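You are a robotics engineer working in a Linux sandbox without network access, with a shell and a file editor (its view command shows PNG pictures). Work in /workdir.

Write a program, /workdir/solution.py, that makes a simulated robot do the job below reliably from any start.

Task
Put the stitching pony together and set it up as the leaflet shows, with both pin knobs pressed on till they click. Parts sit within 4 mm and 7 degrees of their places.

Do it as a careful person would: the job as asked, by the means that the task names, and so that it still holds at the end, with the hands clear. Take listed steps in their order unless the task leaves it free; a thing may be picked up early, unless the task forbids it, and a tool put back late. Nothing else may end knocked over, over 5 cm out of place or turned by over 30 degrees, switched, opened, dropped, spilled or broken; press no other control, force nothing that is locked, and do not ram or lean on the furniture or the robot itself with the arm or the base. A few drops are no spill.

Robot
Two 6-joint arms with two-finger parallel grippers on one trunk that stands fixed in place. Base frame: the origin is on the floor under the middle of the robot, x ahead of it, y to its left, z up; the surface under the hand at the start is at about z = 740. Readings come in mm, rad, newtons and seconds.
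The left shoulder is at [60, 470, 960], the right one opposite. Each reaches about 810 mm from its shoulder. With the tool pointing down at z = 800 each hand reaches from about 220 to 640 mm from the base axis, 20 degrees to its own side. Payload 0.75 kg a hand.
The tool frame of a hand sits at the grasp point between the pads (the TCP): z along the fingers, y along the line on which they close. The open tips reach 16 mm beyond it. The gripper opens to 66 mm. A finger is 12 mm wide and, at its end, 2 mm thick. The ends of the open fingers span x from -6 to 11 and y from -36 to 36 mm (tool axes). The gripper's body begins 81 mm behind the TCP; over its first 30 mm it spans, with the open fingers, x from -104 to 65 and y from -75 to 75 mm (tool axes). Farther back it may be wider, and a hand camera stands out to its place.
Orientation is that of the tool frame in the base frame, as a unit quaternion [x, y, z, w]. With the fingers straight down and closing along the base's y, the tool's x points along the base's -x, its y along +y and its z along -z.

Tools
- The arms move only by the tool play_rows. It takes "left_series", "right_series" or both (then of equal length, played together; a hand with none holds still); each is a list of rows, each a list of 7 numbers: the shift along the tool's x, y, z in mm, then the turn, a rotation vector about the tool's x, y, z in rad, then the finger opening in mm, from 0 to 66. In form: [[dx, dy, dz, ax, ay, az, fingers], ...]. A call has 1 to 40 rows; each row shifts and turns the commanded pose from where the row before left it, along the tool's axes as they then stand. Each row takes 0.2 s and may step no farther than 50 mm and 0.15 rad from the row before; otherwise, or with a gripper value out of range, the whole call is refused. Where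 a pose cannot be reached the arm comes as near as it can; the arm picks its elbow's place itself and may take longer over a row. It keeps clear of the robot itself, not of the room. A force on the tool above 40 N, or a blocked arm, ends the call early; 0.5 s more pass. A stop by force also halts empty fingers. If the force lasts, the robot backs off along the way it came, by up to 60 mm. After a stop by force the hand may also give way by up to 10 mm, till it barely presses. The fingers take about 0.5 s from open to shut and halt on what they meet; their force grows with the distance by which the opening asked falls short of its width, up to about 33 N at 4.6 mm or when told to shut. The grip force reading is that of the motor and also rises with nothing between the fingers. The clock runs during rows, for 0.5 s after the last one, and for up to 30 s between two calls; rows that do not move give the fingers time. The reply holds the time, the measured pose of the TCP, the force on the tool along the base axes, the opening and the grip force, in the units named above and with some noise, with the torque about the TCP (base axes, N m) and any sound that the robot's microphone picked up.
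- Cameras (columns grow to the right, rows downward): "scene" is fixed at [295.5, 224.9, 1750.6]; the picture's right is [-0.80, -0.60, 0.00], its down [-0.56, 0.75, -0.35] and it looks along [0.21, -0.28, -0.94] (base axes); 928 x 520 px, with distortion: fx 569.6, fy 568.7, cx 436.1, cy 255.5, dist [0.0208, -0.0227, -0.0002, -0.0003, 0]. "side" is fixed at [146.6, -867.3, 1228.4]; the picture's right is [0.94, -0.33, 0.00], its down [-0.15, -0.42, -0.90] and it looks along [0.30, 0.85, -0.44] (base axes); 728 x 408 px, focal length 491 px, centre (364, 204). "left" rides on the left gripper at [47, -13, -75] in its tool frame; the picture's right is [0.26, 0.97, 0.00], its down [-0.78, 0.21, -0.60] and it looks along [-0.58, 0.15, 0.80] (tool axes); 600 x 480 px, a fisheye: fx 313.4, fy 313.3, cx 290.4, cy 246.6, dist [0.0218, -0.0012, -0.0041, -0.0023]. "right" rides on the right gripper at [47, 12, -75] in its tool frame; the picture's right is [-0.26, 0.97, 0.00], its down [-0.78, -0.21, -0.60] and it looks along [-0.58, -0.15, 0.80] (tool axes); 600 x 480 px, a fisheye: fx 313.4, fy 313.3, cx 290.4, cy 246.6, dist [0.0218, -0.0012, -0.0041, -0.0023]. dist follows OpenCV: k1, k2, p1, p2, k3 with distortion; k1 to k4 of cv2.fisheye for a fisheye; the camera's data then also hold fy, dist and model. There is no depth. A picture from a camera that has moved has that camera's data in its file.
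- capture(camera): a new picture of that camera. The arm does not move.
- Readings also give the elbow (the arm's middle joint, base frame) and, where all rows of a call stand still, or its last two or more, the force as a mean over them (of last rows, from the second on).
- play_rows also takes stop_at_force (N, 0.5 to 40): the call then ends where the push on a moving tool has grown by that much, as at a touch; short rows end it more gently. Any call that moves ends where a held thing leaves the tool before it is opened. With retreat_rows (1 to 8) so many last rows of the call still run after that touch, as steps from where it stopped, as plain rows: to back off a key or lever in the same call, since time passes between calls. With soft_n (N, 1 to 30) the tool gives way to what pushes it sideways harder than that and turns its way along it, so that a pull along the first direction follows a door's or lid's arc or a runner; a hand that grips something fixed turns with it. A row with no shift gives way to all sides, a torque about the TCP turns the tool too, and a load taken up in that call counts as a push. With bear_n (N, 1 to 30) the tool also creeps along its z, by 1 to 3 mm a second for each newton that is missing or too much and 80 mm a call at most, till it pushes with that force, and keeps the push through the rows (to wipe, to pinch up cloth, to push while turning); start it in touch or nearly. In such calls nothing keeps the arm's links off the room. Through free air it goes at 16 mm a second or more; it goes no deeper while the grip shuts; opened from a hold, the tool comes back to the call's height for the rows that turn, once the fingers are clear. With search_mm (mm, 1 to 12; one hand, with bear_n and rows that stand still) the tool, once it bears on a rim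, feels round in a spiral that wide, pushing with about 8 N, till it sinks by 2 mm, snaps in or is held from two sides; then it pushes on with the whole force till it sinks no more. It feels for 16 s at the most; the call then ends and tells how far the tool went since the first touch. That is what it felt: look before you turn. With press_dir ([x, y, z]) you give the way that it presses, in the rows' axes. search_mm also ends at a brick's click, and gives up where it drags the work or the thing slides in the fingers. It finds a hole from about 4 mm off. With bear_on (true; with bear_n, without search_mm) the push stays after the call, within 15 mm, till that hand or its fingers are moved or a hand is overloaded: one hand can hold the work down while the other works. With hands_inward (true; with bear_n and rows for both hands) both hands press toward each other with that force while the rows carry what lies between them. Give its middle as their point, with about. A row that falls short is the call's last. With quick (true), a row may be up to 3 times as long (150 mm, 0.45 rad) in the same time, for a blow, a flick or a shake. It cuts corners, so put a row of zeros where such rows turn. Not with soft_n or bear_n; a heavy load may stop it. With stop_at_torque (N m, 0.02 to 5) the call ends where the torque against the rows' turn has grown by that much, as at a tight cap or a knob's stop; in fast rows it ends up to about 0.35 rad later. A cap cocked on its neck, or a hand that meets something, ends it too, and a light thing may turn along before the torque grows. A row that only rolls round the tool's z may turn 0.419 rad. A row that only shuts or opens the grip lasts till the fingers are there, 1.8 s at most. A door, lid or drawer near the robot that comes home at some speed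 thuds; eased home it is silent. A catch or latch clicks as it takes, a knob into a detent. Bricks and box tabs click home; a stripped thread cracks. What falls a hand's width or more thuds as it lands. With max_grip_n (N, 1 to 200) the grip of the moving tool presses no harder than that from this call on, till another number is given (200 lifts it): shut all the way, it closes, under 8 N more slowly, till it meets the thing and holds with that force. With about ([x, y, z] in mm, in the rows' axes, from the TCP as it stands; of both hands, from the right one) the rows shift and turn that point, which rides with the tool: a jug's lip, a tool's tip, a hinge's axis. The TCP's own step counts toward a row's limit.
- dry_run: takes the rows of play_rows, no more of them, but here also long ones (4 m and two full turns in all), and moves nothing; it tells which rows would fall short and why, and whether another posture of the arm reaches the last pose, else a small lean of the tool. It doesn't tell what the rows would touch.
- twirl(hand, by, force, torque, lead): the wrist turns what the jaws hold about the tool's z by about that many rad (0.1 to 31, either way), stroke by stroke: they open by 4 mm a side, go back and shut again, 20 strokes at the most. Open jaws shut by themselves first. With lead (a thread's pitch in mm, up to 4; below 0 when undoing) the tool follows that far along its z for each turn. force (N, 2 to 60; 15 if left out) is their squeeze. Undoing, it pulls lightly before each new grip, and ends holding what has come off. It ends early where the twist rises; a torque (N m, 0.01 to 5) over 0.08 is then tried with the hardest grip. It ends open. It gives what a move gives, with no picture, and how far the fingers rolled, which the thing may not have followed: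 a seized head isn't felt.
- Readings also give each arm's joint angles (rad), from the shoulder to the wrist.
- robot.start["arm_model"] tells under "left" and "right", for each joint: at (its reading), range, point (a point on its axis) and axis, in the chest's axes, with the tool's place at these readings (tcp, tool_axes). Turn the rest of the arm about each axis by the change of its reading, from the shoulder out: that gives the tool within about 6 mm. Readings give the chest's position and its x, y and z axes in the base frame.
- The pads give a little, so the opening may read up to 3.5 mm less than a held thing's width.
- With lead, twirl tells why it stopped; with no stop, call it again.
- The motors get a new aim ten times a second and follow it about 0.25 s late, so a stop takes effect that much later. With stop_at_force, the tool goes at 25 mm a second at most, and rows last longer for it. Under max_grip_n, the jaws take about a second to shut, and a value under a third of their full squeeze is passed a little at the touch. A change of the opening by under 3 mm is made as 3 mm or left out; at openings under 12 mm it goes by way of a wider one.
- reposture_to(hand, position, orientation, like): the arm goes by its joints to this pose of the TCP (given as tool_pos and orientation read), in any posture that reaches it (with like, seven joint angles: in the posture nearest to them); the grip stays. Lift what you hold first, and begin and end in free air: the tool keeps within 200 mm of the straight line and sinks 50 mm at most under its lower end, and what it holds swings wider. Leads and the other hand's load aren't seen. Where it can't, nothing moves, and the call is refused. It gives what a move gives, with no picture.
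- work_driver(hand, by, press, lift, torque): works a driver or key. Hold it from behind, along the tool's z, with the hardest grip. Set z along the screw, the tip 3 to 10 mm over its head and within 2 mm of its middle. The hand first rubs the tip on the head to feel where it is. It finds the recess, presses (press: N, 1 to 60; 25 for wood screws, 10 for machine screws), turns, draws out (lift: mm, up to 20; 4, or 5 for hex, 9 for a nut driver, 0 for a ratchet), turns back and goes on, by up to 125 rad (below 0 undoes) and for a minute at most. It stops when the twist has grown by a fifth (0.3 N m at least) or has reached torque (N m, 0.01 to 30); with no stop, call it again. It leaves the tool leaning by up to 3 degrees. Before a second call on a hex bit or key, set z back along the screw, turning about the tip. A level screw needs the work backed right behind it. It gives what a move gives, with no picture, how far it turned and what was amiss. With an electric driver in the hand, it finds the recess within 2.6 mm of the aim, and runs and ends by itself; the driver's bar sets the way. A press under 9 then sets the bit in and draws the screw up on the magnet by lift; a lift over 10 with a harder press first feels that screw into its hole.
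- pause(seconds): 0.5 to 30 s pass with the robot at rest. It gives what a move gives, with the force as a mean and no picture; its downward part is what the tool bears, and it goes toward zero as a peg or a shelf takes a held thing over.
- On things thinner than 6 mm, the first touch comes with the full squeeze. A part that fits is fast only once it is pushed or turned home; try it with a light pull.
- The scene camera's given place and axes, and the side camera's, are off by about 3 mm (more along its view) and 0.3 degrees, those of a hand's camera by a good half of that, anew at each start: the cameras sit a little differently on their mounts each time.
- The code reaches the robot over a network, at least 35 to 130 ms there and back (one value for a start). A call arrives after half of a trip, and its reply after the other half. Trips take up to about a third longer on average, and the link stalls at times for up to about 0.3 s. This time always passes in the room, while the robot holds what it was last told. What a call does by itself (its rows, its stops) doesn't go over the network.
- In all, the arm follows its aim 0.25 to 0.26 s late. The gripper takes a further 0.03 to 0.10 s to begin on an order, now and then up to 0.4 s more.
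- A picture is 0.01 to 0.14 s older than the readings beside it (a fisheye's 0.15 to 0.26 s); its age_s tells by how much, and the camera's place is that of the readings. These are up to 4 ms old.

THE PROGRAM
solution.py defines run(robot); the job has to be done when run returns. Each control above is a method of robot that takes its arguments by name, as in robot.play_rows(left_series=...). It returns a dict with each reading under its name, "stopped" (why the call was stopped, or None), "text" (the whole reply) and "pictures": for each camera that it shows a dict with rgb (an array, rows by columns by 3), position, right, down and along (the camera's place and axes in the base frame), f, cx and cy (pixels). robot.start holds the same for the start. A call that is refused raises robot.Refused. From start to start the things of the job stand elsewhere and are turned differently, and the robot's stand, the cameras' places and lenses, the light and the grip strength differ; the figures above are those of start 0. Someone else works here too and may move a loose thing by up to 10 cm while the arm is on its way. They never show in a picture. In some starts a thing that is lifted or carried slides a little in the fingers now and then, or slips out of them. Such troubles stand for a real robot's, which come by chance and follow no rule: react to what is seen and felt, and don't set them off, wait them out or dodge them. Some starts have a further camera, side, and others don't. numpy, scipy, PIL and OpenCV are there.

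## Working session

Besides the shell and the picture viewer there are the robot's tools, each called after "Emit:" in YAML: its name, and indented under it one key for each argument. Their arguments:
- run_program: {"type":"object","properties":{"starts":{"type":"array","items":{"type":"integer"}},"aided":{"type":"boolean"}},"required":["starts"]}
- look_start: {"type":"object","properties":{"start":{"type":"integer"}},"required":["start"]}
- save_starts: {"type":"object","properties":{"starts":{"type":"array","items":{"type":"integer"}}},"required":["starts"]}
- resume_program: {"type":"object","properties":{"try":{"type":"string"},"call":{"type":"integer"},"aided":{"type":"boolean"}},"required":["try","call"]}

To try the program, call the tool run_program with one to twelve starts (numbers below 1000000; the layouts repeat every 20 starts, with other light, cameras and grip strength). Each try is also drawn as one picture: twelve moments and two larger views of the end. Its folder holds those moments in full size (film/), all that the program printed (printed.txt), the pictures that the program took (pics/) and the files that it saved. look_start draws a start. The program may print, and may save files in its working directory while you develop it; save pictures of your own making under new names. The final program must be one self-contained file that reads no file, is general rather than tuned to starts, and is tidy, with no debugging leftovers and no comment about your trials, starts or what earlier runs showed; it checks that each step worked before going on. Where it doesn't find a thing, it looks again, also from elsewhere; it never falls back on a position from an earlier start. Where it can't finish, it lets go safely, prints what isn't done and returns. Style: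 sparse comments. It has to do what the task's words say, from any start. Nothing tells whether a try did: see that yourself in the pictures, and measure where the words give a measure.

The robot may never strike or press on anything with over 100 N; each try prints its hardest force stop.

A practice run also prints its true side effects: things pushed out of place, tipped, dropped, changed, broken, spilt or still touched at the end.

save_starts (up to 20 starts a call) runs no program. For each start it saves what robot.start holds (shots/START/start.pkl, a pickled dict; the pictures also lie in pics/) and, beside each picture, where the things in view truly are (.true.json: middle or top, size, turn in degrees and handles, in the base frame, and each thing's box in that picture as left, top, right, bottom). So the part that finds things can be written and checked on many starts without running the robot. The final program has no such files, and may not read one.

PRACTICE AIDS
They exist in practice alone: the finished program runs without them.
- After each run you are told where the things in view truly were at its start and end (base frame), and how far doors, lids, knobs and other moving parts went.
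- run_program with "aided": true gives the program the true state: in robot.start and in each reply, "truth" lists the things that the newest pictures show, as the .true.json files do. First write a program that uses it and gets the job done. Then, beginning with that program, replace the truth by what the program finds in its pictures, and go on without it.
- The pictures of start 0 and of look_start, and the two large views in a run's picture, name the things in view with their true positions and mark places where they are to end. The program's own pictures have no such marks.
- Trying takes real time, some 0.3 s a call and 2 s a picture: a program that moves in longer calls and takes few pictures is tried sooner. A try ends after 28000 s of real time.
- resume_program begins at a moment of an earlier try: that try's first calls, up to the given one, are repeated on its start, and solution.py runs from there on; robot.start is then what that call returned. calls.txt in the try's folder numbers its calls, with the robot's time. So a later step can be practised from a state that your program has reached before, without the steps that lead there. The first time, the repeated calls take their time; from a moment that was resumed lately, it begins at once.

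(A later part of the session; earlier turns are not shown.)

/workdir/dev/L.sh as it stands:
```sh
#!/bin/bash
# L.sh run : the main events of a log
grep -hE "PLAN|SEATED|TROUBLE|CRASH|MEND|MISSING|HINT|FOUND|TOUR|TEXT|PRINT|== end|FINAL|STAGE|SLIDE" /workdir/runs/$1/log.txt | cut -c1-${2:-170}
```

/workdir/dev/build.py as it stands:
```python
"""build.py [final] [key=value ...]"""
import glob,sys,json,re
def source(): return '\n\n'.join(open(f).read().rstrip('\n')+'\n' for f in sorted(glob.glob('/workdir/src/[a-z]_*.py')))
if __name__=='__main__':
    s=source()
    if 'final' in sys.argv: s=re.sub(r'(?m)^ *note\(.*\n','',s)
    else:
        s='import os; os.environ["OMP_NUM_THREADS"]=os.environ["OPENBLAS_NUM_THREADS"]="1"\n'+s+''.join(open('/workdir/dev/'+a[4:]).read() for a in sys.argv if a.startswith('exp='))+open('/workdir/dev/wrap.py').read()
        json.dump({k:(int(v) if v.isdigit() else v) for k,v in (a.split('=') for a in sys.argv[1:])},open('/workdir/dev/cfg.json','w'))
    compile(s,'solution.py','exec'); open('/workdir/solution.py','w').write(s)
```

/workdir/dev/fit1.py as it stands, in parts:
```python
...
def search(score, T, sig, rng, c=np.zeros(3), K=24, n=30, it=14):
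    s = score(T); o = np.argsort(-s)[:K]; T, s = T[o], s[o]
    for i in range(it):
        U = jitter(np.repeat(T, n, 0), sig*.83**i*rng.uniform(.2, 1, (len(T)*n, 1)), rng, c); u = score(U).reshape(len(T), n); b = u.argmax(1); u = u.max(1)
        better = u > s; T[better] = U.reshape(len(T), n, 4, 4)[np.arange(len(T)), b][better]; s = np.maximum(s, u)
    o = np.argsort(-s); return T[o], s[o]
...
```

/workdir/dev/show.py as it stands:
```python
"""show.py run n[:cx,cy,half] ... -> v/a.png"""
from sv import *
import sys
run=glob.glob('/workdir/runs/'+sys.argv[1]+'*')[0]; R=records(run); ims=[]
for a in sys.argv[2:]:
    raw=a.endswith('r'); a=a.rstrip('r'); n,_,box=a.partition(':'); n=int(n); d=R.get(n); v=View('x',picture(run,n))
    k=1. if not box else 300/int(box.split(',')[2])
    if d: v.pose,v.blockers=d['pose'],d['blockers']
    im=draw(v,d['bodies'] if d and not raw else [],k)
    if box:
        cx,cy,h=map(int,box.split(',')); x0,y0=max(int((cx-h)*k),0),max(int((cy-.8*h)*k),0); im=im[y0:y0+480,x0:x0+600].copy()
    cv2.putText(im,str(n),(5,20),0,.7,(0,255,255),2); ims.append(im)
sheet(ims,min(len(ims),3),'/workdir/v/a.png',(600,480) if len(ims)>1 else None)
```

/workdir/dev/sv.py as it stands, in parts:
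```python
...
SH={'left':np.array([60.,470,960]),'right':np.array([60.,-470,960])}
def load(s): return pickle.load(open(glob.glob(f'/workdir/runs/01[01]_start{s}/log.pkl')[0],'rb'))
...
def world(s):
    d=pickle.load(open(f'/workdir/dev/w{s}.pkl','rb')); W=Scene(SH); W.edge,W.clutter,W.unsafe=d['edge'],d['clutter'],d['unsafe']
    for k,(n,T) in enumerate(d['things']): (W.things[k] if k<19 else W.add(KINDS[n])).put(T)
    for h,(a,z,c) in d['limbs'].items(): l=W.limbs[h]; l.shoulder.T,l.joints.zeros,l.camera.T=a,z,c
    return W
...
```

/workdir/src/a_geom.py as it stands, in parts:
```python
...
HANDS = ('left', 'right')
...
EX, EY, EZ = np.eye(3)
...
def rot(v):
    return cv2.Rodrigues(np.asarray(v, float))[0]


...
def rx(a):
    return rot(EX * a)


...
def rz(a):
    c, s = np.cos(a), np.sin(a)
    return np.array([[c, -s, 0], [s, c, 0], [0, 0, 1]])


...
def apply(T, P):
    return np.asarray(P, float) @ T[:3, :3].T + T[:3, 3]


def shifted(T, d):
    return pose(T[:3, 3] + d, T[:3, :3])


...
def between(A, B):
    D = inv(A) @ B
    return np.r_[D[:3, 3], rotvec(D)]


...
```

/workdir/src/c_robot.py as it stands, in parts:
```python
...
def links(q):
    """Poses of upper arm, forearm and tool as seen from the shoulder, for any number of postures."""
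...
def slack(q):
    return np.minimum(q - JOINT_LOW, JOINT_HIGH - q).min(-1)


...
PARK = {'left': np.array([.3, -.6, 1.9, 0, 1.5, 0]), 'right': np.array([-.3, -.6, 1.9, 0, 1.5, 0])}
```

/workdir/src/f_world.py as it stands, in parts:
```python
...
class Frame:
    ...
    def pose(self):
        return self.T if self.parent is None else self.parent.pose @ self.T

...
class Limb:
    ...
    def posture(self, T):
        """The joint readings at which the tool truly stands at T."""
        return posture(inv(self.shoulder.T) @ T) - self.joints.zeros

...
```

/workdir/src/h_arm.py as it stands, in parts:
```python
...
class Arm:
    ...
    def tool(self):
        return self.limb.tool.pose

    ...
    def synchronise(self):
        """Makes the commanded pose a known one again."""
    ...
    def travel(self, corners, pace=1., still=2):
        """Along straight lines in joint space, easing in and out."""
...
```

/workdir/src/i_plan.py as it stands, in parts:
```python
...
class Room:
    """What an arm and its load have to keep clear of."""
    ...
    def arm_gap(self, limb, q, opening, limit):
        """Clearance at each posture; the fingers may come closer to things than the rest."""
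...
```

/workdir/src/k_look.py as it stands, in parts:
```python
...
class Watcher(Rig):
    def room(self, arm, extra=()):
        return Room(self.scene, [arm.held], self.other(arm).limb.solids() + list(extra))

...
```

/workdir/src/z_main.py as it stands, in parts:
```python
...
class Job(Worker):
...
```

View /workdir/start0/pics/000_scene.png

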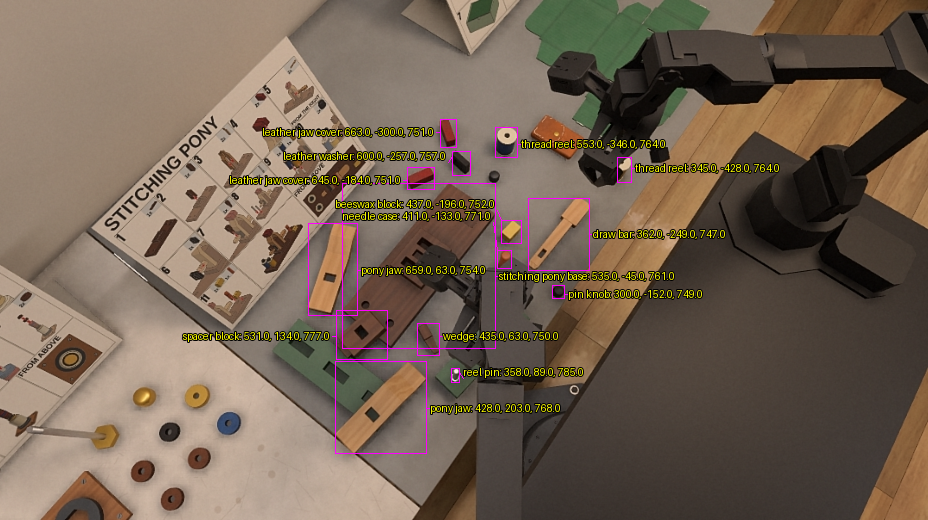

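```bash
cd /workdir && cat dev/sv.py dev/P.py dev/t13.py dev/t14.py dev/t10.py; ls runs | tail -8; grep -E "TEXT|gripped|PLAN" runs/020_start3/log.txt | cut -c1-400 | head -40
```

```text
from P import *
import pickle, glob, json, time
SH={'left':np.array([60.,470,960]),'right':np.array([60.,-470,960])}
def load(s): return pickle.load(open(glob.glob(f'/workdir/runs/01[01]_start{s}/log.pkl')[0],'rb'))
def truth(s): return json.load(open(f'/workdir/shots/{s % 20}/pics/000_scene.true.json'))['things']
def shots(s, W=None):
    W = W or Scene(SH); out=[]
    for name,pic,rd in load(s):
        for h,(q,w) in rd.items(): W.limbs[h].read(q,w)
        out.append(Shot(W,name,pic))
    return W,out
def draw(shot, bodies, scale=1., blockers=False, label=None, colours=None):
    im=cv2.resize(shot.rgb[:,:,::-1],None,fx=scale,fy=scale,interpolation=cv2.INTER_CUBIC)
    for k in range(len(bodies)):
        o=Outline(shot,shot.pose,bodies,k,3/scale,shot.blockers)
        if len(o.index):
            for u,v in (shot.lens.project(apply(inv(shot.pose)@bodies[k][1],o.points))+.5)*scale-.5: cv2.circle(im,(int(u*16),int(v*16)),11,colours[k] if colours else (255,255,0),-1,cv2.LINE_AA,4)
    if blockers:
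        m=np.zeros(shot.rgb.shape[:2],np.uint8)
        for sh,T in shot.blockers: silhouette(shot,shot.pose,sh,T,m,1)
        m=cv2.resize(m,im.shape[1::-1],interpolation=cv2.INTER_NEAREST); im[cv2.morphologyEx(m,cv2.MORPH_GRADIENT,np.ones((2,2),np.uint8))>0]=(0,255,255)
    if label is not None: cv2.putText(im,str(label),(5,20),0,.7,(0,255,255),2)
    return im
def sheet(ims,cols,fn,size=None):
    h=max(i.shape[0] for i in ims); w=max(i.shape[1] for i in ims)
    if size: w,h=size; ims=[cv2.resize(i,None,fx=min(w/i.shape[1],h/i.shape[0]),fy=min(w/i.shape[1],h/i.shape[0]),interpolation=cv2.INTER_AREA)[:h,:w] for i in ims]
    ims=[np.pad(i,((0,h-i.shape[0]),(0,w-i.shape[1]),(0,0))) for i in ims]
    while len(ims)%cols: ims.append(ims[0]*0)
    cv2.imwrite(fn,np.vstack([np.hstack(ims[i:i+cols]) for i in range(0,len(ims),cols)]))
KINDS={k.name:k for k in (BASE,RACK,TRAY,BAR,JAW,SPACER,COVER,BLUE_REEL,GOLD_REEL,NEEDLE_CASE,WAX,WEDGE,WASHER,KNOB,PIN,LEAFLET)}
def world(s):
    d=pickle.load(open(f'/workdir/dev/w{s}.pkl','rb')); W=Scene(SH); W.edge,W.clutter,W.unsafe=d['edge'],d['clutter'],d['unsafe']
    for k,(n,T) in enumerate(d['things']): (W.things[k] if k<19 else W.add(KINDS[n])).put(T)
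    for h,(a,z,c) in d['limbs'].items(): l=W.limbs[h]; l.shoulder.T,l.joints.zeros,l.camera.T=a,z,c
    return W
def plan_view(W,extra=(),k=.36,label=''):
    im=np.full((int(760*k),int(1400*k),3),200,np.uint8); px=lambda P: np.int32(np.c_[(720-P[:,1])*k,(960-P[:,0])*k])
    for P,c in ((W.unsafe,(170,170,170)),(W.clutter,(255,0,255))):
        for u,v in px(P): cv2.circle(im,(int(u),int(v)),1,c,-1)
    cols=[(20,50,110),(60,160,230),(0,0,230),(0,0,0),(120,120,120),(255,255,255),(230,0,0),(0,130,130),(0,90,255),(0,230,230),(0,160,0)]
    for sh,T in sorted(W.bodies()+list(extra),key=lambda b:apply(b[1],b[0].middle)[2]-1000*(b[0] is LEAFLET.shape)):
        for p in sh.pieces:
            if p.mat is not None: cv2.fillConvexPoly(im,cv2.convexHull(px(apply(T,p.verts))),cols[sh.mats[1] if len(sh.mats)==4 and sh.mats[0]==CREAM else p.mat])
    cv2.line(im,(0,int((960-W.edge[0])*k)),(2000,int((960-W.edge[0])*k)),(0,0,0)); cv2.putText(im,str(label),(5,20),0,.7,(0,0,200),2); return im
import os; os.environ["OMP_NUM_THREADS"]=os.environ["OPENBLAS_NUM_THREADS"]="1"
import glob as _g
for _f in sorted(_g.glob('/workdir/src/[a-z]_*.py')): exec(compile(open(_f).read(), _f, 'exec'))
np.set_printoptions(suppress=True, precision=2, linewidth=200)
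exec(compile(open('/workdir/dev/wrap.py').read(),'/workdir/dev/wrap.py','exec'))
import __main__ as _m
for _k,_v in list(globals().items()):
    if isinstance(_v,type): setattr(_m,_k,_v)
def snap(path): return _U(open(path,'rb')).load()[0]
def records(run):
    f=open(run+'/shots.pkl','rb'); out={}
    while True:
        try: d=_U(f).load(); out[d['n']]=d
        except EOFError: return out
def picture(run,n):
    p,buf=_pk.load(open(f'{run}/my/{n}.pkl','rb')); p['rgb']=cv2.imdecode(buf,1); return p
def note(*a):
    if not isinstance(a[0],Shot) and os.environ.get('V'): print(*map(_f,a))
from sv import *
import sys
for s in map(int,sys.argv[1:]):
    W=world(s); W.things=W.things[:21]; t=time.time(); out=[]
    for step in leaflet_steps():
        todo=list(step)
        while todo:
            best=None
            for th in [p for p in W.parts if not p.seated and any(p.kind is x.kind for x in todo)]:
                room=Room(W,[th]); st=Station(W,th.kind,th.pose,room)
                seats=[x for x in todo if x.kind is th.kind]; B=W.base.pose
                goals=[Station(W,th.kind,B@x.T,room,B[:3,:3]@x.out,x.travel,3.) for x in seats]
                hops=chain(st,goals,most=1,ceiling=9) or chain(st,goals,relay_stations(W,th,room))
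                if hops and (best is None or hops[0].cost<best[0][0].cost): best=(hops,th,seats[goals.index(hops[-1].end)])
                why=f'FAIL({th.kind.name} pick{int(np.isfinite(st.cost).sum())} seat{[int(np.isfinite(g.cost).sum()) for g in goals]})'
                last=(th,seats[0])
            if best: hops,th,seat=best; out.append(th.kind.name[:3]+''.join(h.hand[0].upper() for h in hops)+f'{hops[0].cost-HOP*len(hops):.0f}')
            else: th,seat=last; out.append(why)
            th.T=W.base.pose@seat.T; th.seated=True; todo.remove(seat)
    print(s,round(time.time()-t),' '.join(out),flush=True)
from sv import *
ims=[]
for s in range(20):
    W=world(s); W.things=W.things[:21]; out=[]
    for th in W.parts:
        room=Room(W,[th]); st=Station(W,th.kind,th.pose,room); n=int(np.isfinite(st.cost).sum())
        c=apply(th.pose,th.shape.middle); r=min(norm(c[:2]-SH[h][:2]) for h in HANDS)
        while np.isfinite(st.cost).any():
            h,_,g=np.unravel_index(st.cost.argmin(),st.cost.shape)
            if not st.check(h,g,0*st.grasps.cost): break
        if st.cost.min()>5: out.append(f'{th.kind.name} {c.round()} r{r:.0f} n{n} {st.cost.min():.0f}')
    print(s,out,[t.kind.name for t in W.parts if t.kind in (NEEDLE_CASE,KNOB,COVER,WEDGE) and t.pose[2,2]<.9],flush=True)
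    ims.append(plan_view(W,label=s))
sheet(ims,4,'/workdir/v/a.png')
from t4 import *
side=sys.argv[1]=='1'
for s in map(int,sys.argv[2:]):
    t=time.time(); W,S=shots(s); S=S[:14]
    if not side: del S[1]
    ok=W.calibrate(S); t1=time.time()-t; W.chart(S)
    bad=[f'{th.kind.name} {err(s,W,th.kind,th.pose):.0f} m{th.merit:.2f}' for th in W.parts if not th.found or err(s,W,th.kind,th.pose)>3.5 and th.kind not in (KNOB,PIN)]
    pin=min(err(s,W,PIN,th.pose) for th in W.parts[-2:])
    print(s,ok,round(t1),round(time.time()-t),''.join(str(int(th.merit*10)) for th in W.things[:17]),len(W.things)-19,round(pin),bad,flush=True)
    if side: pickle.dump(dict(things=[(t.kind.name,t.pose) for t in W.things],edge=W.edge,clutter=W.clutter,unsafe=W.unsafe,limbs={h:(l.shoulder.T,l.joints.zeros,l.camera.T) for h,l in W.limbs.items()}),open(f'w{s}.pkl','wb'))
016_start28
016_start8
017_start8
018_start8
019_start21
019_start8
020_start28
020_start3
34/16 PLAN spacer (right) 4.04 grasp [-10.9 0.0 49.6] [0.4 -0.0 -0.9] 43.80
48/20   gripped 43.40 43.80
83/34 PLAN jaw (left) 5.05 grasp [19.3 0.0 125.6] [-1.0 0.0 -0.1] 43.80
95/38   gripped 43.30 43.80
130/52 PLAN jaw (left left) 31.19 grasp [26.7 0.0 150.2] [-1.0 0.0 -0.3] 43.80
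136/54   TEXT None (left hand out of reach, approached as far as the arm can: row 3 (row 3: the arm would meet the robot's body; short by 6.0 mm and 0.0 rad))
140/55   TEXT None (left hand out of reach, approached as far as the arm can: row 1 (row 1: the arm would meet the robot's body; short by 4.0 mm and 0.0 rad))
143/55   TEXT None (left hand out of reach, approached as far as the arm can: row 2 (row 2: the arm would meet the robot's body; short by 4.0 mm and 0.0 rad))
149/56   gripped 0.00 43.80
153/58 PLAN jaw (left left) 31.14 grasp [12.0 0.0 108.0] [-1.0 0.0 -0.0] 43.80
171/62   gripped 0.00 43.80
175/64 PLAN jaw (left left) 32.21 grasp [25.8 0.0 154.5] [-1.0 0.0 -0.1] 43.80
193/68   gripped 0.00 43.80
197/70 PLAN jaw (left left) 31.66 grasp [11.5 0.0 69.5] [-1.0 0.0 -0.1] 43.80
215/74   gripped 0.00 43.80
219/76 PLAN jaw (left left) 32.25 grasp [12.4 0.0 105.2] [-1.0 0.0 -0.3] 43.80
237/80   gripped 0.00 43.80
241/82 PLAN jaw (left left) 32.60 grasp [12.0 0.0 88.0] [-1.0 0.0 -0.0] 43.80
259/86   gripped 0.00 43.80
263/88 PLAN jaw (left left) 33.11 grasp [8.9 0.0 28.6] [-0.9 0.0 -0.5] 43.80
281/92   gripped 0.00 43.80
285/94 PLAN jaw (left left) 33.90 grasp [9.9 0.0 52.4] [-0.9 0.0 -0.4] 43.80
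303/98   gripped 0.00 43.80
```

```bash
cd /workdir/dev && sed -n '/^130\/52/,/^153\/58/p' ../runs/020_start3/log.txt | cut -c1-220; python3 show.py 020_start3 53 54 55 56 57 60
```

```text
130/52 PLAN jaw (left left) 31.19 grasp [26.7 0.0 150.2] [-1.0 0.0 -0.3] 43.80
131/52 travel right miss [3.7 6.1 -10.8 -2.4 0.2 9.1]
132/52 travel left miss [2.4 -5.6 3.6 -6.5 -3.6 8.6]
133/53     look left base None [0.0 0.0 0.0 0.0 0.0 0.0]
133/53     look left jaw (True 0 0.79 236 0.64) [0.1 -0.6 0.9 -0.1 -0.1 0.0]
134/53 travel left miss [-3.2 -4.5 4.6 -0.6 -8.4 -2.8]
135/54     look left base None [0.0 0.0 0.0 0.0 0.0 0.0]
135/54     look left jaw (True 0 0.81 180 1.13) [-0.1 -0.2 -0.2 -0.0 0.0 0.0]
136/54   TEXT None (left hand out of reach, approached as far as the arm can: row 3 (row 3: the arm would meet the robot's body; short by 6.0 mm and 0.0 rad))
138/55     look left jaw (True 0 0.81 186 0.77) [-0.0 0.0 -0.1 -0.0 0.0 0.0]
138/55   settle 0 [-2.3 -0.4 7.4] 0.27 [-4.0 -20.7 -1.2 -12.0 21.9 6.7]
139/55   settle 1 [-2.4 -0.3 7.3] 0.28 [-4.0 -20.6 -0.8 -12.1 21.9 6.7]
140/55   TEXT None (left hand out of reach, approached as far as the arm can: row 1 (row 1: the arm would meet the robot's body; short by 4.0 mm and 0.0 rad))
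140/55   settle 2 [-2.4 -0.1 7.2] 0.28 [-3.9 -20.6 -0.4 -12.0 21.5 6.7]
141/55   settle 3 [-1.0 0.7 6.3] 0.30 [-0.0 -17.9 -0.3 -9.0 19.3 6.5]
142/55   settle 4 [-1.0 0.8 6.2] 0.30 [0.1 -17.7 -0.2 -9.0 19.2 6.5]
143/55   TEXT None (left hand out of reach, approached as far as the arm can: row 2 (row 2: the arm would meet the robot's body; short by 4.0 mm and 0.0 rad))
143/55   settle 0 [-2.6 -2.9 24.7] 0.26 [-9.3 -64.2 -11.8 -26.9 73.7 22.7]
144/55   settle 1 [-2.8 -2.4 24.3] 0.26 [-9.2 -63.6 -10.6 -26.8 73.2 22.6]
145/55   settle 2 [-3.1 -2.1 23.8] 0.25 [-9.0 -63.4 -8.5 -26.7 70.5 22.4]
146/55   settle 3 [-3.2 -2.0 23.7] 0.25 [-9.1 -63.4 -8.0 -26.8 70.1 22.4]
148/56     look left jaw (True 0 0.81 188 0.50) [-0.0 0.0 -0.1 0.0 0.0 0.0]
149/56   gripped 0.00 43.80
149/56 TROUBLE missed the jaw
150/56 == advance cpu 38.32 t 234.30
153/58 PLAN jaw (left left) 31.14 grasp [12.0 0.0 108.0] [-1.0 0.0 -0.0] 43.80
```

View /workdir/v/a.png

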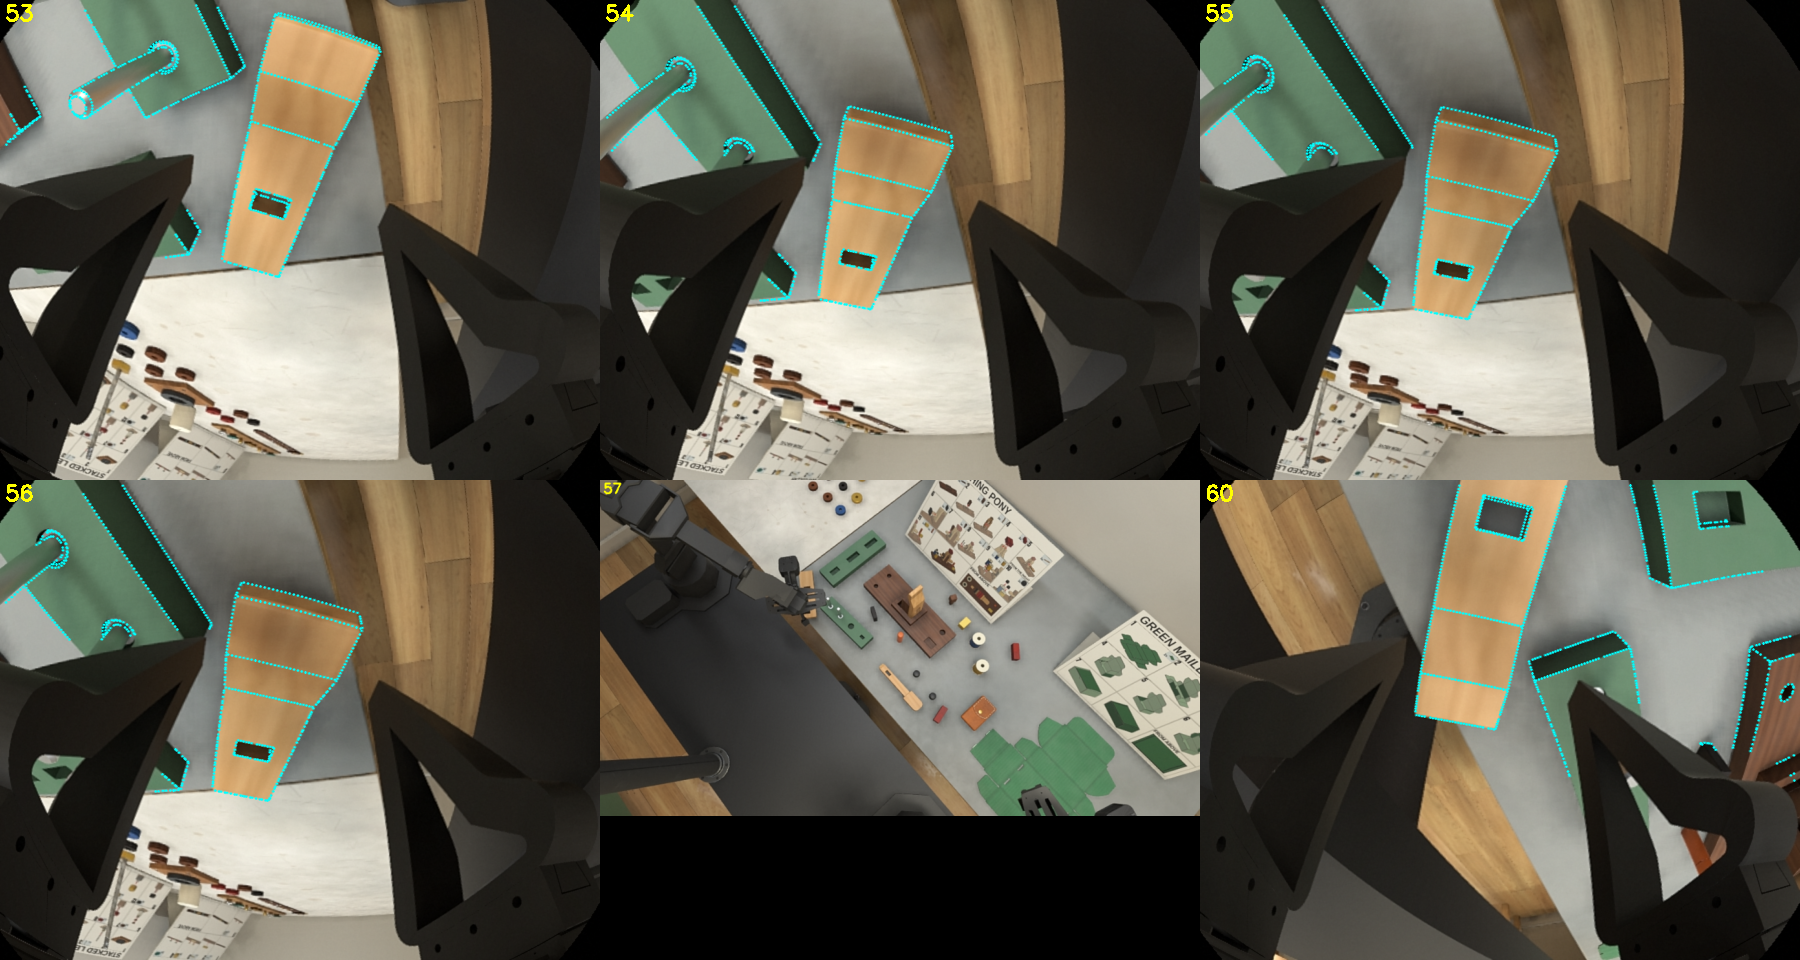

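```bash
cd /workdir/dev && cat > exp_body.py <<'EOF'

def run(robot):
    import pickle
    job = Job(robot)
    for arm in sorted(job.arms.values(), key=lambda arm: -arm.tool[2, 3]):
        arm.synchronise()
        arm.travel([arm.posture(shifted(arm.tool, EZ * max(0, 1010 - arm.tool[2, 3]))), PARK[arm.hand]])
    rng = np.random.default_rng(); out = []
    for n in range(900):
        arm = job.arms[HANDS[n % 2]]; side = 1 - 2 * (n % 2)
        while True:
            R = rot(np.r_[rng.normal(size=2) * .45, 0]) @ rz(rng.uniform(0, 7)) @ rx(np.pi)
            T = pose(np.array([rng.uniform(200, 400), side * rng.uniform(0, 560), rng.uniform(755, 900)]) - arm.limb.origin, R)
            q = posture(T)
            if slack(q) > 0: break
        Q = np.linspace(arm.aim, q, 12); Ts = links(Q)[2]
        rows = [[*between(A, B).tolist(), 66.] for A, B in zip(Ts, Ts[1:])]
        try: r = robot.r.dry_run(**{arm.hand + '_series': rows}); txt = r['text']
        except robot.Refused as e: txt = 'REFUSED ' + str(e)
        out.append((arm.hand, Q, txt))
        if n % 50 == 49: pickle.dump(out, open('dry.pkl', 'wb'))
EOF
python3 build.py exp=exp_body.py
```

```text
(no output)
```

Emit:
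run_program:
  starts: [3]

```text
start 3: the program ran to its end; ended at 86 s after 904 calls; force stops 0; side effects: none; picture: runs/021_start3/film.png
truly, at the start (base frame, mm): stitching pony base middle [494.0, -2.0, 761.0], turned -91.0 degrees; spacer block middle [335.0, -43.0, 781.0], turned 111.0 degrees; pony jaw middle [286.0, 252.0, 754.0], turned 57.0 degrees; leather jaw cover middle [341.0, -306.0, 751.0], turned -76.0 degrees; pony jaw middle [519.0, 336.0, 754.0], turned -4.0 degrees; leather jaw cover middle [648.0, -322.0, 751.0], turned 136.0 degrees; draw bar middle [308.0, -166.0, 747.0], turned -90.0 degrees; leather washer middle [401.0, 60.0, 757.0], turned 155.0 degrees; wedge middle [614.0, -73.0, 768.0], turned 65.0 degrees; reel pin middle [314.0, 169.0, 785.0], turned -87.0 degrees; thread reel middle [527.0, -284.0, 764.0], turned -12.0 degrees; reel pin middle [316.0, 123.0, 785.0], turned -87.0 degrees; thread reel middle [579.0, -219.0, 764.0], turned 62.0 degrees; needle case middle [408.0, -55.0, 771.0], turned 162.0 degrees; beeswax block middle [595.0, -152.0, 752.0], turned 1.0 degrees; pin knob middle [362.0, -252.0, 749.0], turned 179.0 degrees
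truly, at the end (base frame, mm): stitching pony base middle [494.0, -2.0, 761.0], turned -91.0 degrees; spacer block middle [335.0, -43.0, 781.0], turned 111.0 degrees; pony jaw middle [286.0, 252.0, 754.0], turned 57.0 degrees; leather jaw cover middle [341.0, -306.0, 751.0], turned -76.0 degrees; pony jaw middle [519.0, 336.0, 754.0], turned -4.0 degrees; leather jaw cover middle [648.0, -322.0, 751.0], turned 136.0 degrees; draw bar middle [308.0, -166.0, 747.0], turned -90.0 degrees; leather washer middle [401.0, 60.0, 757.0], turned 155.0 degrees; wedge middle [614.0, -73.0, 768.0], turned 65.0 degrees; reel pin middle [314.0, 169.0, 785.0], turned -87.0 degrees; thread reel middle [527.0, -284.0, 764.0], turned -12.0 degrees; reel pin middle [316.0, 123.0, 785.0], turned -87.0 degrees; thread reel middle [579.0, -219.0, 764.0], turned 62.0 degrees; needle case middle [408.0, -55.0, 771.0], turned 162.0 degrees; beeswax block middle [595.0, -152.0, 752.0], turned 1.0 degrees; pin knob middle [362.0, -252.0, 749.0], turned 179.0 degrees
```

```bash
cd /workdir/dev && cat > t15.py <<'EOF'
from sv import *
import re, collections
D=pickle.load(open('../runs/021_start3/dry.pkl','rb'))
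print(len(D)); c=collections.Counter(re.sub(r'[\d.]+','#',t)[:200] for _,_,t in D)
for k,v in c.most_common(8): print(v,k)
print([t for _,_,t in D if 'body' in t][:2])
EOF
python3 t15.py
```

```text
900
794 every row is in reach
18 left hand would fall short: row # (row #: the arm would meet the robot's body; short by # mm and # rad; no clear posture reaches the last pose from here; it does with the tool turned by [-#, #, -#] ra
17 left hand would fall short: row # (row #: the arm would meet the robot's body; short by # mm and # rad; no clear posture reaches the last pose from here)
11 right hand would fall short: row # (row #: the arm would meet the robot's body; short by # mm and # rad; no clear posture reaches the last pose from here; it does with the tool turned by [-#, #, -#] r
11 right hand would fall short: row # (row #: the arm would meet the robot's body; short by # mm and # rad; no clear posture reaches the last pose from here)
10 right hand would fall short: row # (row #: the arm would meet the robot's body; short by # mm and # rad; no clear posture reaches the last pose from here; it does with the tool turned by [-#, #, #] ra
6 left hand would fall short: row # (row #: the arm would meet the robot's body; short by # mm and # rad; no clear posture reaches the last pose from here; it does with the tool turned by [-#, #, #] rad
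6 left hand would fall short: row # (row #: the arm would meet the robot's body; short by # mm and # rad; no clear posture reaches the last pose from here; it does with the tool turned by [#, #, #] rad 
["left hand would fall short: row 11 (row 11: the arm would meet the robot's body; short by 34.0 mm and 0.14 rad; no clear posture reaches the last pose from here)", "right hand would fall short: row 11 (row 11: the arm would meet the robot's body; short by 9.0 mm and 0.017 rad; no clear posture reaches the last pose from here; it does with the tool turned by [-0.175, 0.192, -0.052] rad about the base axes)"]
```

```bash
cd /workdir/dev && cat > t15.py <<'EOF'
from sv import *
import re, collections
D=pickle.load(open('../runs/021_start3/dry.pkl','rb'))
im=np.full((1000,1800,3),255,np.uint8)
rows=[]
for hand,Q,t in D:
    bad='body' in t; T=shifted(links(Q[-1])[2],SH[hand]); s=1 if hand=='left' else -1
    short=float(re.search(r'short by ([\d.]+)',t).group(1)) if bad else 0
    rows.append((hand,Q[-1],T,bad,short))
    for k,P in enumerate([T[:3,3],apply(T,(-110,0,-120)),apply(T,(0,0,-200))]):
        c=(0,0,255) if bad else (0,160,0)
        cv2.circle(im,(int(k*600+P[1]*s),int(500-P[0])),3,c,-1)
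        cv2.circle(im,(int(k*600+P[0]),int(1000-(P[2]-700))),3,c,-1)
cv2.imwrite('../v/a.png',im)
pickle.dump(rows,open('body.pkl','wb'))
for hand,q,T,bad,short in sorted(rows,key=lambda r:r[4]):
    if bad and short<14: print(hand,q,T[:3,3].round(),short)
EOF
python3 t15.py
```

```text
left [-1.11  0.52  1.83  0.04  0.99  2.84] [233.00 135.00 785.00] 4.0
right [0.27 0.43 2.39 0.16 0.94 2.23] [ 209.00 -403.00  761.00] 4.0
left [ 0.67 -0.44  2.83 -0.76  0.75 -1.43] [241.00 495.00 863.00] 5.0
right [-0.16  0.23  2.69  0.89  0.48 -2.32] [ 245.00 -427.00  761.00] 5.0
right [ 0.62  0.10  2.56 -0.19  0.69 -0.80] [ 227.00 -381.00  792.00] 6.0
left [-1.46  0.59  1.70  0.94  1.33  0.65] [262.00  87.00 861.00] 6.0
right [ 1.14  0.56  1.73 -0.11  1.34 -2.65] [ 222.00 -167.00  809.00] 6.0
left [-1.07  0.32  2.14 -0.08  0.51 -1.77] [233.00 137.00 796.00] 6.0
right [ 1.22  0.64  1.57 -0.09  1.02  0.77] [228.00 -52.00 786.00] 6.0
right [0.14 0.26 2.67 0.97 0.60 2.25] [ 216.00 -353.00  767.00] 6.0
left [-1.16  0.95  2.62  1.33  1.17 -0.16] [258.00 464.00 760.00] 6.0
left [-0.89  0.47  2.56  1.05  1.10  2.38] [270.00 457.00 802.00] 7.0
right [-0.19 -0.44  2.79  0.52  0.59  2.31] [ 258.00 -452.00  861.00] 7.0
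left [-1.14  0.59  1.92  0.87  1.26  1.61] [331.00 231.00 813.00] 8.0
right [ 1.41  0.46  1.87 -1.07  0.62  0.69] [236.00  -9.00 843.00] 9.0
left [-0.98  0.33  2.40  0.54  0.73 -1.14] [244.00 318.00 767.00] 9.0
right [1.15 0.67 1.56 0.13 1.00 0.05] [227.00 -47.00 777.00] 9.0
right [ 0.82  0.39  2.33 -0.35  1.14  2.34] [ 220.00 -388.00  796.00] 10.0
right [-0.88  0.24  2.66  0.85  1.23 -0.83] [ 229.00 -452.00  852.00] 10.0
right [ 0.02  0.10  2.73 -0.78  0.48 -0.19] [ 233.00 -532.00  778.00] 10.0
left [-1.18  0.34  2.40  0.70  0.98  1.74] [235.00 325.00 794.00] 11.0
right [-0.83  0.22  2.77  1.08  0.56  0.12] [ 225.00 -512.00  768.00] 11.0
right [-0.64  0.26  2.55  0.66  0.69  2.30] [ 256.00 -520.00  772.00] 11.0
left [-1.31  0.75  1.41  0.34  1.44  0.86] [231.00  87.00 802.00] 12.0
left [-1.08  0.46  2.09  0.38  1.38  1.11] [231.00 307.00 821.00] 12.0
left [-1.20  0.48  1.99 -0.29  0.24 -0.47] [215.00  36.00 781.00] 12.0
right [ 0.48  0.14  2.72 -0.36  0.50 -2.52] [ 205.00 -433.00  768.00] 12.0
left [-1.52  0.77  1.66  0.99  1.49  0.55] [246.00 104.00 822.00] 12.0
right [-0.29  1.16  2.56  1.62  1.84  0.33] [ 280.00 -336.00  814.00] 13.0
left [ 0.89 -0.24  2.88 -1.10  0.84  1.79] [250.00 494.00 854.00] 13.0
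right [-0.57 -0.13  2.84  0.59  0.52  2.13] [ 211.00 -502.00  801.00] 13.0
```

View /workdir/v/a.png

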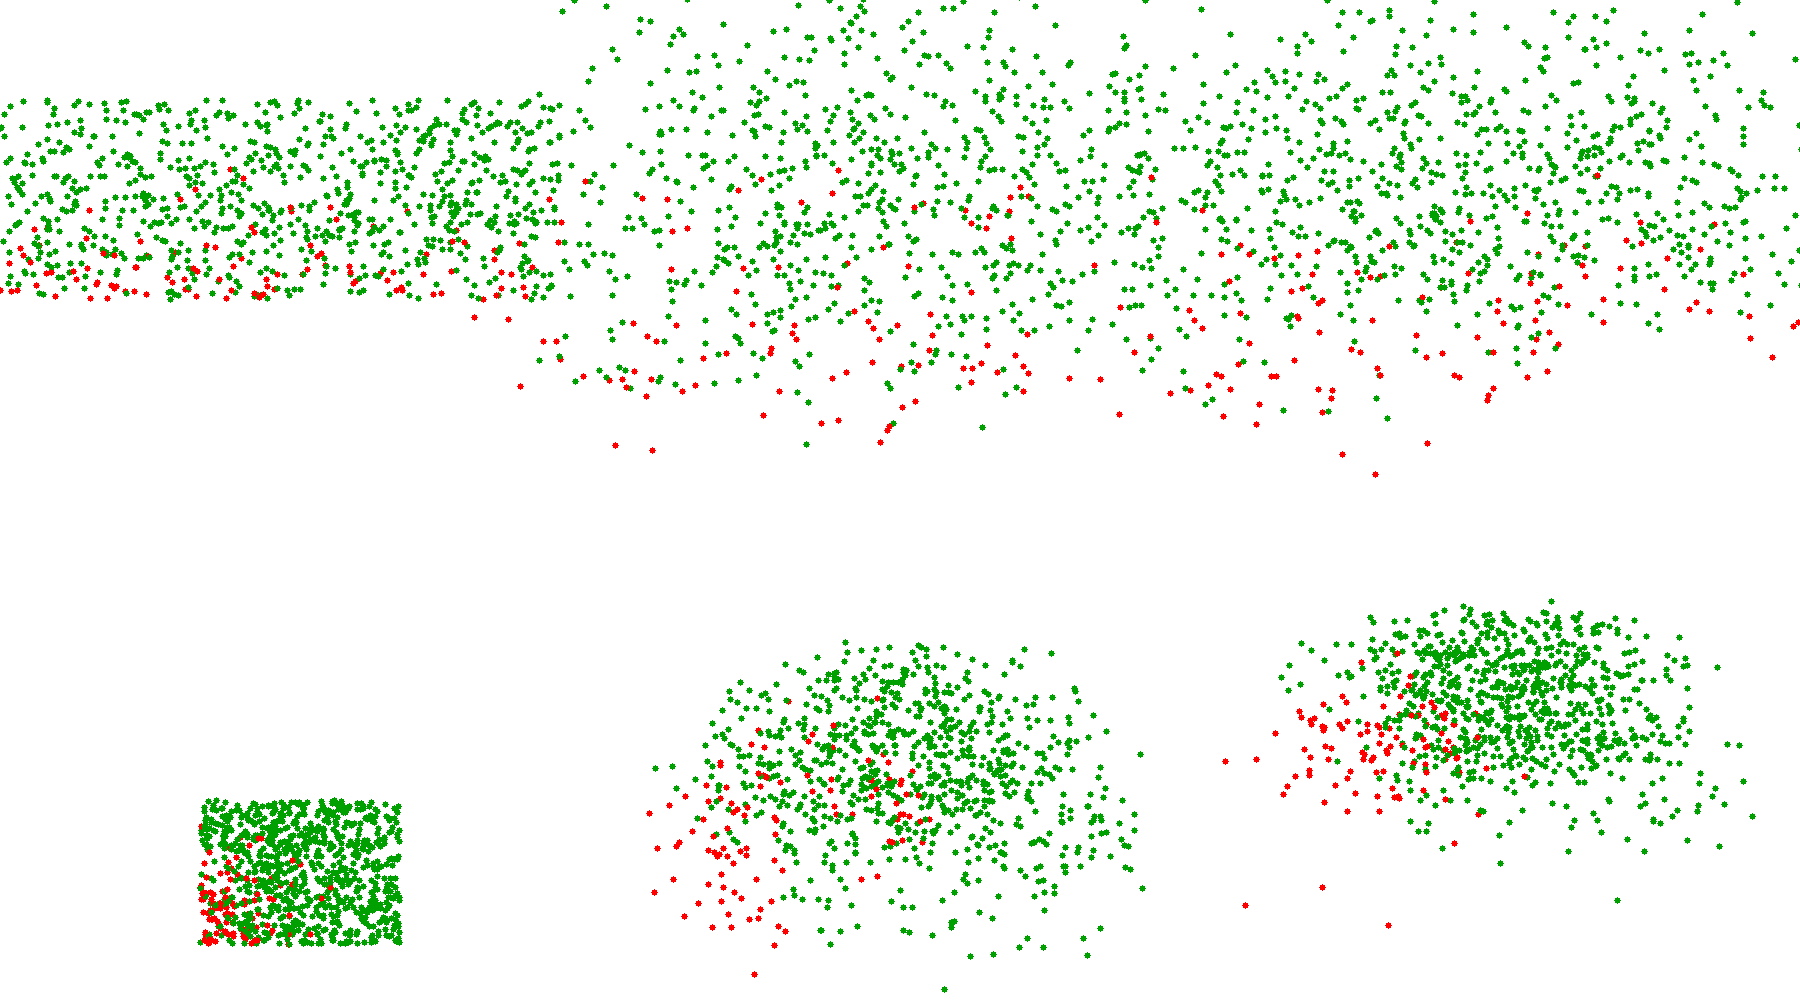

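```bash
cd /workdir/dev && cat > t16.py <<'EOF'
from sv import *
from scipy.optimize import differential_evolution as de
rows=pickle.load(open('body.pkl','rb'))
T=np.array([r[2] for r in rows]); bad=np.array([r[3] for r in rows]); short=np.array([r[4] for r in rows]); Q=np.array([r[1] for r in rows])
def gap(p):
    x0,z0=p[:2]; g=[]
    for x,z,r in np.reshape(p[2:11],(3,3)):
        P=T[:,:3,:3]@[x,0,z]+T[:,:3,3]
        dx,dz=P[:,0]-x0,P[:,2]-z0
        g.append(np.hypot(np.maximum(dx,0),np.maximum(dz,0))+np.minimum(np.maximum(dx,dz),0)-r)
        if x==p[2]: pass
    P=T[:,:3,:3]@[0,0,p[11]]+T[:,:3,3]
    g.append(np.hypot(np.hypot(P[:,0]-60,np.abs(P[:,1])-470),np.maximum(P[:,2]-p[13],0))-p[12])
    return np.min(g,0)
def loss(p):
    g=gap(p); return np.log1p(np.exp(np.clip(np.where(bad,g,-g)/4,-30,6))).sum()
r=de(loss,[(100,240),(740,860)]+[(-100,40),(-240,20),(10,140)]*3+[(-200,0),(100,260),(800,1000)],maxiter=250,popsize=12,seed=1,tol=1e-3)
print(r.fun,r.x); g=gap(r.x); print(np.sort(g[bad])[-12:],np.sort(g[~bad])[:12])
for k in np.flatnonzero(bad&(g>5)): print(rows[k][0],Q[k],T[k,:3,3],short[k],g[k])
W=world(3); room=Room(W); room.bodies=[]; room.clutter=np.zeros((0,3))
for h,l in W.limbs.items():
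    l.shoulder.T=pose(SH[h]); l.joints.zeros*=0; m=np.array([r[0]==h for r in rows]); gg=room.arm_gap(l,Q[m],66.,40); print(np.sort(gg[bad[m]]))
EOF
time python3 t16.py
```

```text
65.72445403901446 [ 159.10  823.89   -0.22  -48.25   70.82   -3.67 -103.63   83.00 -100.00 -113.16   31.71  -97.92  187.53  834.00]
[ 1.99  2.08  3.13  3.23  3.47  4.32  4.58  5.32  6.09  6.97 14.44 18.28] [-16.13 -16.03 -10.22  -9.76  -9.67  -8.50  -7.11  -5.99  -5.71  -4.50  -4.47  -2.00]
right [ 0.28 -0.07  2.73  0.75  0.53  2.41] [ 227.37 -350.28  810.77] 25.0 5.319007549433124
right [-0.64  0.26  2.55  0.66  0.69  2.30] [ 256.36 -519.88  772.28] 11.0 14.439551490563872
left [-1.11  0.52  1.83  0.04  0.99  2.84] [232.94 135.26 785.39] 4.0 6.094868025098506
right [0.27 0.43 2.39 0.16 0.94 2.23] [ 209.02 -402.96  760.73] 4.0 6.965672516985066
right [-0.19 -0.44  2.79  0.52  0.59  2.31] [ 258.17 -452.45  861.17] 7.0 18.278553401063107
[-65.54 -42.24 -32.73 -32.49 -32.47 -32.37 -32.35 -29.37 -22.66 -20.95 -20.91 -19.54 -17.23 -16.78 -16.38 -15.56 -14.87 -14.47 -14.42 -11.30 -10.47  -9.37  -8.70  -8.56  -6.89  -6.24  -5.02  -4.91  -4.28  -3.07  -2.69
  -2.56  -2.50  -1.83  -1.59  -1.46  -1.19  -0.02   5.27   5.75   5.76   5.81   5.88   6.90   7.36   7.44   7.55   8.03   9.56  10.49  12.16  14.06  14.98  15.65  20.46  21.92  25.19]
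[-41.76 -41.26 -32.80 -31.37 -30.28 -25.80 -24.19 -23.87 -22.98 -22.52 -20.38 -19.31 -19.10 -18.67 -18.61 -18.25 -17.22 -16.78 -16.49 -15.35 -13.71 -12.29 -11.76 -11.56 -11.11  -9.85  -8.99  -8.78  -8.58  -8.50  -6.09
  -5.92  -5.37  -4.89  -4.68  -2.45  -2.29  -2.06  -1.56  -1.23  -0.99  -0.92  -0.07   1.71   5.09   5.41   8.44   8.55  18.79]
real	0m11.736s
user	0m11.539s
sys	0m0.176s
```

```bash
cd /workdir && cat runs/0[12]*/log.txt | grep TEXT | sed -E 's/^[0-9]+\/[0-9]+//; s/[0-9.]+/#/g' | sort | uniq -c | sort -rn | head -20; dev/L.sh 020_start28 150 | head -70
```

```text
     33    TEXT None (left joints allow a turn about the tool's z of: [#, -#])
     10    TEXT None (right joints allow a turn about the tool's z of: [#, -#])
      3    TEXT None (left hand out of reach, approached as far as the arm can: row # (row #: the arm would meet the robot's body; short by # mm and # rad))
      1    TEXT stopped in row # (left hand): the held thing left the tool; the commanded pose is now the measured one (left joints allow a turn about the tool's z of: [#, -#] stopped in row # (left hand): the held thing left the tool; the commanded pose is now the measured one)
      1    TEXT None (heard: snap)
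34/16 PLAN spacer (left) 4.04 grasp [-3.9 0.0 49.6] [0.4 0.0 -0.9] 43.80
38/20 HINT spacer True 0.86 [318.4 230.5 781.0]
40/21 FOUND spacer True 0.85 [318.4 229.6 781.0] [0.0 0.0 1.0]
40/21 PLAN spacer (left) 4.04 grasp [-3.9 0.0 49.6] [0.4 0.0 -0.9] 43.80
81/36   SEATED spacer (True True) [-0.8 0.9 2.0] [2.1 -0.8 -0.8 -0.9 -1.7 0.6]
83/38 PLAN jaw (left) 4.91 grasp [14.7 0.0 136.7] [-0.8 0.0 -0.6] 43.80
132/54   SEATED jaw (True True) [0.7 0.4 1.1] [0.3 0.1 0.7 -0.1 -0.4 -1.0]
134/56 PLAN jaw (left left) 33.33 grasp [7.7 0.0 54.7] [-0.8 0.0 -0.6] 43.80
167/67 PLAN jaw (left) 4.51 grasp [-1.8 0.0 117.2] [0.4 0.0 -0.9] 43.80
215/83   SEATED jaw (True True) [0.2 0.4 0.3] [0.0 0.4 0.1 0.1 -0.2 0.3]
217/85 PLAN cover (right) 8.63 grasp [0.6 -0.0 21.2] [0.6 -0.0 -0.8] 50.50
265/101   SEATED cover (True True) [-1.0 0.4 0.6] [-0.6 -0.4 -0.1 -0.1 -0.5 -0.2]
267/103 PLAN cover (right right) 12.94 grasp [-0.0 -17.4 29.9] [0.0 0.5 -0.9] 18.00
300/114 PLAN cover (right) 7.71 grasp [4.2 0.0 17.0] [-0.7 0.0 -0.7] 50.50
343/130   SEATED cover (True True) [-0.9 0.5 1.4] [-0.2 0.6 -0.3 -0.4 0.9 -0.7]
345/132 PLAN draw bar (right) 8.17 grasp [68.6 -0.0 -5.3] [-0.1 0.0 1.0] 33.60
409/148   SEATED draw bar (True True) [-0.6 0.6 0.9] [-0.6 -0.5 -0.0 0.9 0.1 0.0]
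411/150 PLAN washer (right left) 11.30 grasp [-3.0 0.0 27.0] [-0.0 0.0 -1.0] 39.60
442/161 PLAN washer (left) 6.08 grasp [-3.8 0.0 29.0] [0.4 -0.0 -0.9] 39.60
507/181   SEATED washer (True True) [13.8 0.9 1.9] [-0.3 1.0 -0.5 -0.1 -0.2 0.5]
514/185 MEND draw bar True 13.58 0.41 1.55
528/189 MISSING washer (0.05 nan)
535/192 MEND washer True 12.67 1.68 1.04
549/196 PLAN wedge (right left) 15.93 grasp [0.0 0.6 51.2] [-0.0 -0.8 -0.6] 16.80
554/199 PLAN wedge (right left) 15.80 grasp [0.0 4.9 52.3] [0.0 -0.6 -0.8] 16.80
585/210 PLAN wedge (left) 4.46 grasp [-4.9 0.0 58.3] [0.6 -0.0 -0.8] 19.60
650/230   SEATED wedge (True True) [3.3 0.7 0.8] [1.3 1.9 3.9 0.7 -0.4 -1.3]
658/234 MEND wedge True 3.05 0.73 0.55
673/238 PLAN reel pin (left) 4.01 grasp [3.0 0.0 48.0] [0.0 0.0 -1.0] 9.90
738/258   SEATED reel pin (True True) [0.7 0.5 0.3] [0.6 0.1 0.7 -0.2 -0.2 0.1]
740/260 PLAN reel pin (left) 4.19 grasp [-1.2 4.4 47.5] [0.0 -0.1 -1.0] 9.90
818/284   SEATED reel pin (True True) [0.5 0.3 0.2] [0.1 0.2 0.5 -0.2 -0.0 0.1]
820/286 PLAN gold reel (right) 4.85 grasp [5.4 5.4 42.7] [-0.6 -0.6 -0.6] 37
874/302   SEATED gold reel (True True) [-1.0 0.7 0.4] [0.5 0.4 -0.2 -0.2 0.0 -1.3]
876/304 PLAN blue reel (right left) 8.70 grasp [3.0 0.0 27.5] [0.0 0.0 -1.0] 37
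909/315 PLAN blue reel (left) 4.15 grasp [-3.3 -0.9 44.9] [0.5 0.1 -0.9] 37
965/331   SEATED blue reel (True True) [-0.8 1.2 0.6] [-0.8 -0.8 -0.4 -0.1 0.1 -0.8]
967/333 PLAN knob (right) 6.62 grasp [-10.2 -2.7 17.4] [0.7 0.2 -0.7] 20.90
1027/351   TEXT None (heard: snap)
1042/355   SEATED knob (True True) [1.4 0.6 1.8] [0.0 0.0 2.0 1.3 0.6 0.7]
1049/359 MEND knob True 1.15 0.52 1.47
1074/365 MEND knob True 1.28 0.45 0.08
1105/371 MEND knob True 1.32 0.34 1.10
1133/377 MEND knob True 1.25 0.49 1.39
1135/379 PLAN knob (left) 4.98 grasp [1.5 2.6 23.0] [0.0 0.0 -1.0] 20.90
1227/405   SEATED knob (True True) [1.7 1.1 1.7] [-0.7 -0.3 2.3 -0.4 -1.9 0.7]
1234/409 MEND knob True 1.32 0.94 1.55
1261/415 MEND knob True 1.17 0.47 1.07
1291/421 MEND knob True 1.25 0.57 1.53
1321/427 MEND knob True 1.34 0.61 1.46
1323/429 PLAN knob (left) 4.97 grasp [1.5 2.6 23.0] [0.0 0.0 -1.0] 20.90
1385/447   SEATED knob (True True) [1.9 1.9 1.6] [-1.6 -0.2 2.5 -0.8 -1.7 0.9]
1392/451 MEND knob True 1.51 1.89 0.91
1422/457 MEND knob True 1.28 0.72 0.78
1451/463 MEND knob True 1.33 0.54 1.01
1478/469 MEND knob True 1.37 0.64 1.62
1480/471 PLAN knob (left) 4.97 grasp [-2.1 2.1 23.0] [-0.0 0.0 -1.0] 20.90
1573/497   SEATED knob (True True) [1.6 0.7 0.3] [-0.6 0.0 2.3 -0.4 -0.5 0.7]
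1580/501 MEND knob True 1.42 0.76 0.26
1606/507 MEND knob True 1.35 0.60 1.56
1636/513 MEND knob True 1.36 0.37 1.42
1666/519 MEND knob True 1.15 0.38 1.76
1668/521 PLAN knob (left) 4.98 grasp [0.0 3.0 23.0] [0.0 0.0 -1.0] 20.90
1742/543   SEATED knob (True True) [2.0 1.2 1.5] [-1.4 0.5 2.7 1.1 0.5 1.0]
1749/547 MEND knob True 1.51 0.96 0.87
1777/553 MEND knob True 1.34 0.74 1.52
1806/559 MEND knob True 1.40 0.80 1.56
1836/565 MEND knob True 1.41 0.67 0.91
1838/567 PLAN knob (left) 4.96 grasp [-2.9 0.8 23.0] [-0.0 0.0 -1.0] 20.90
1965/605 TROUBLE the knob does not go in
```

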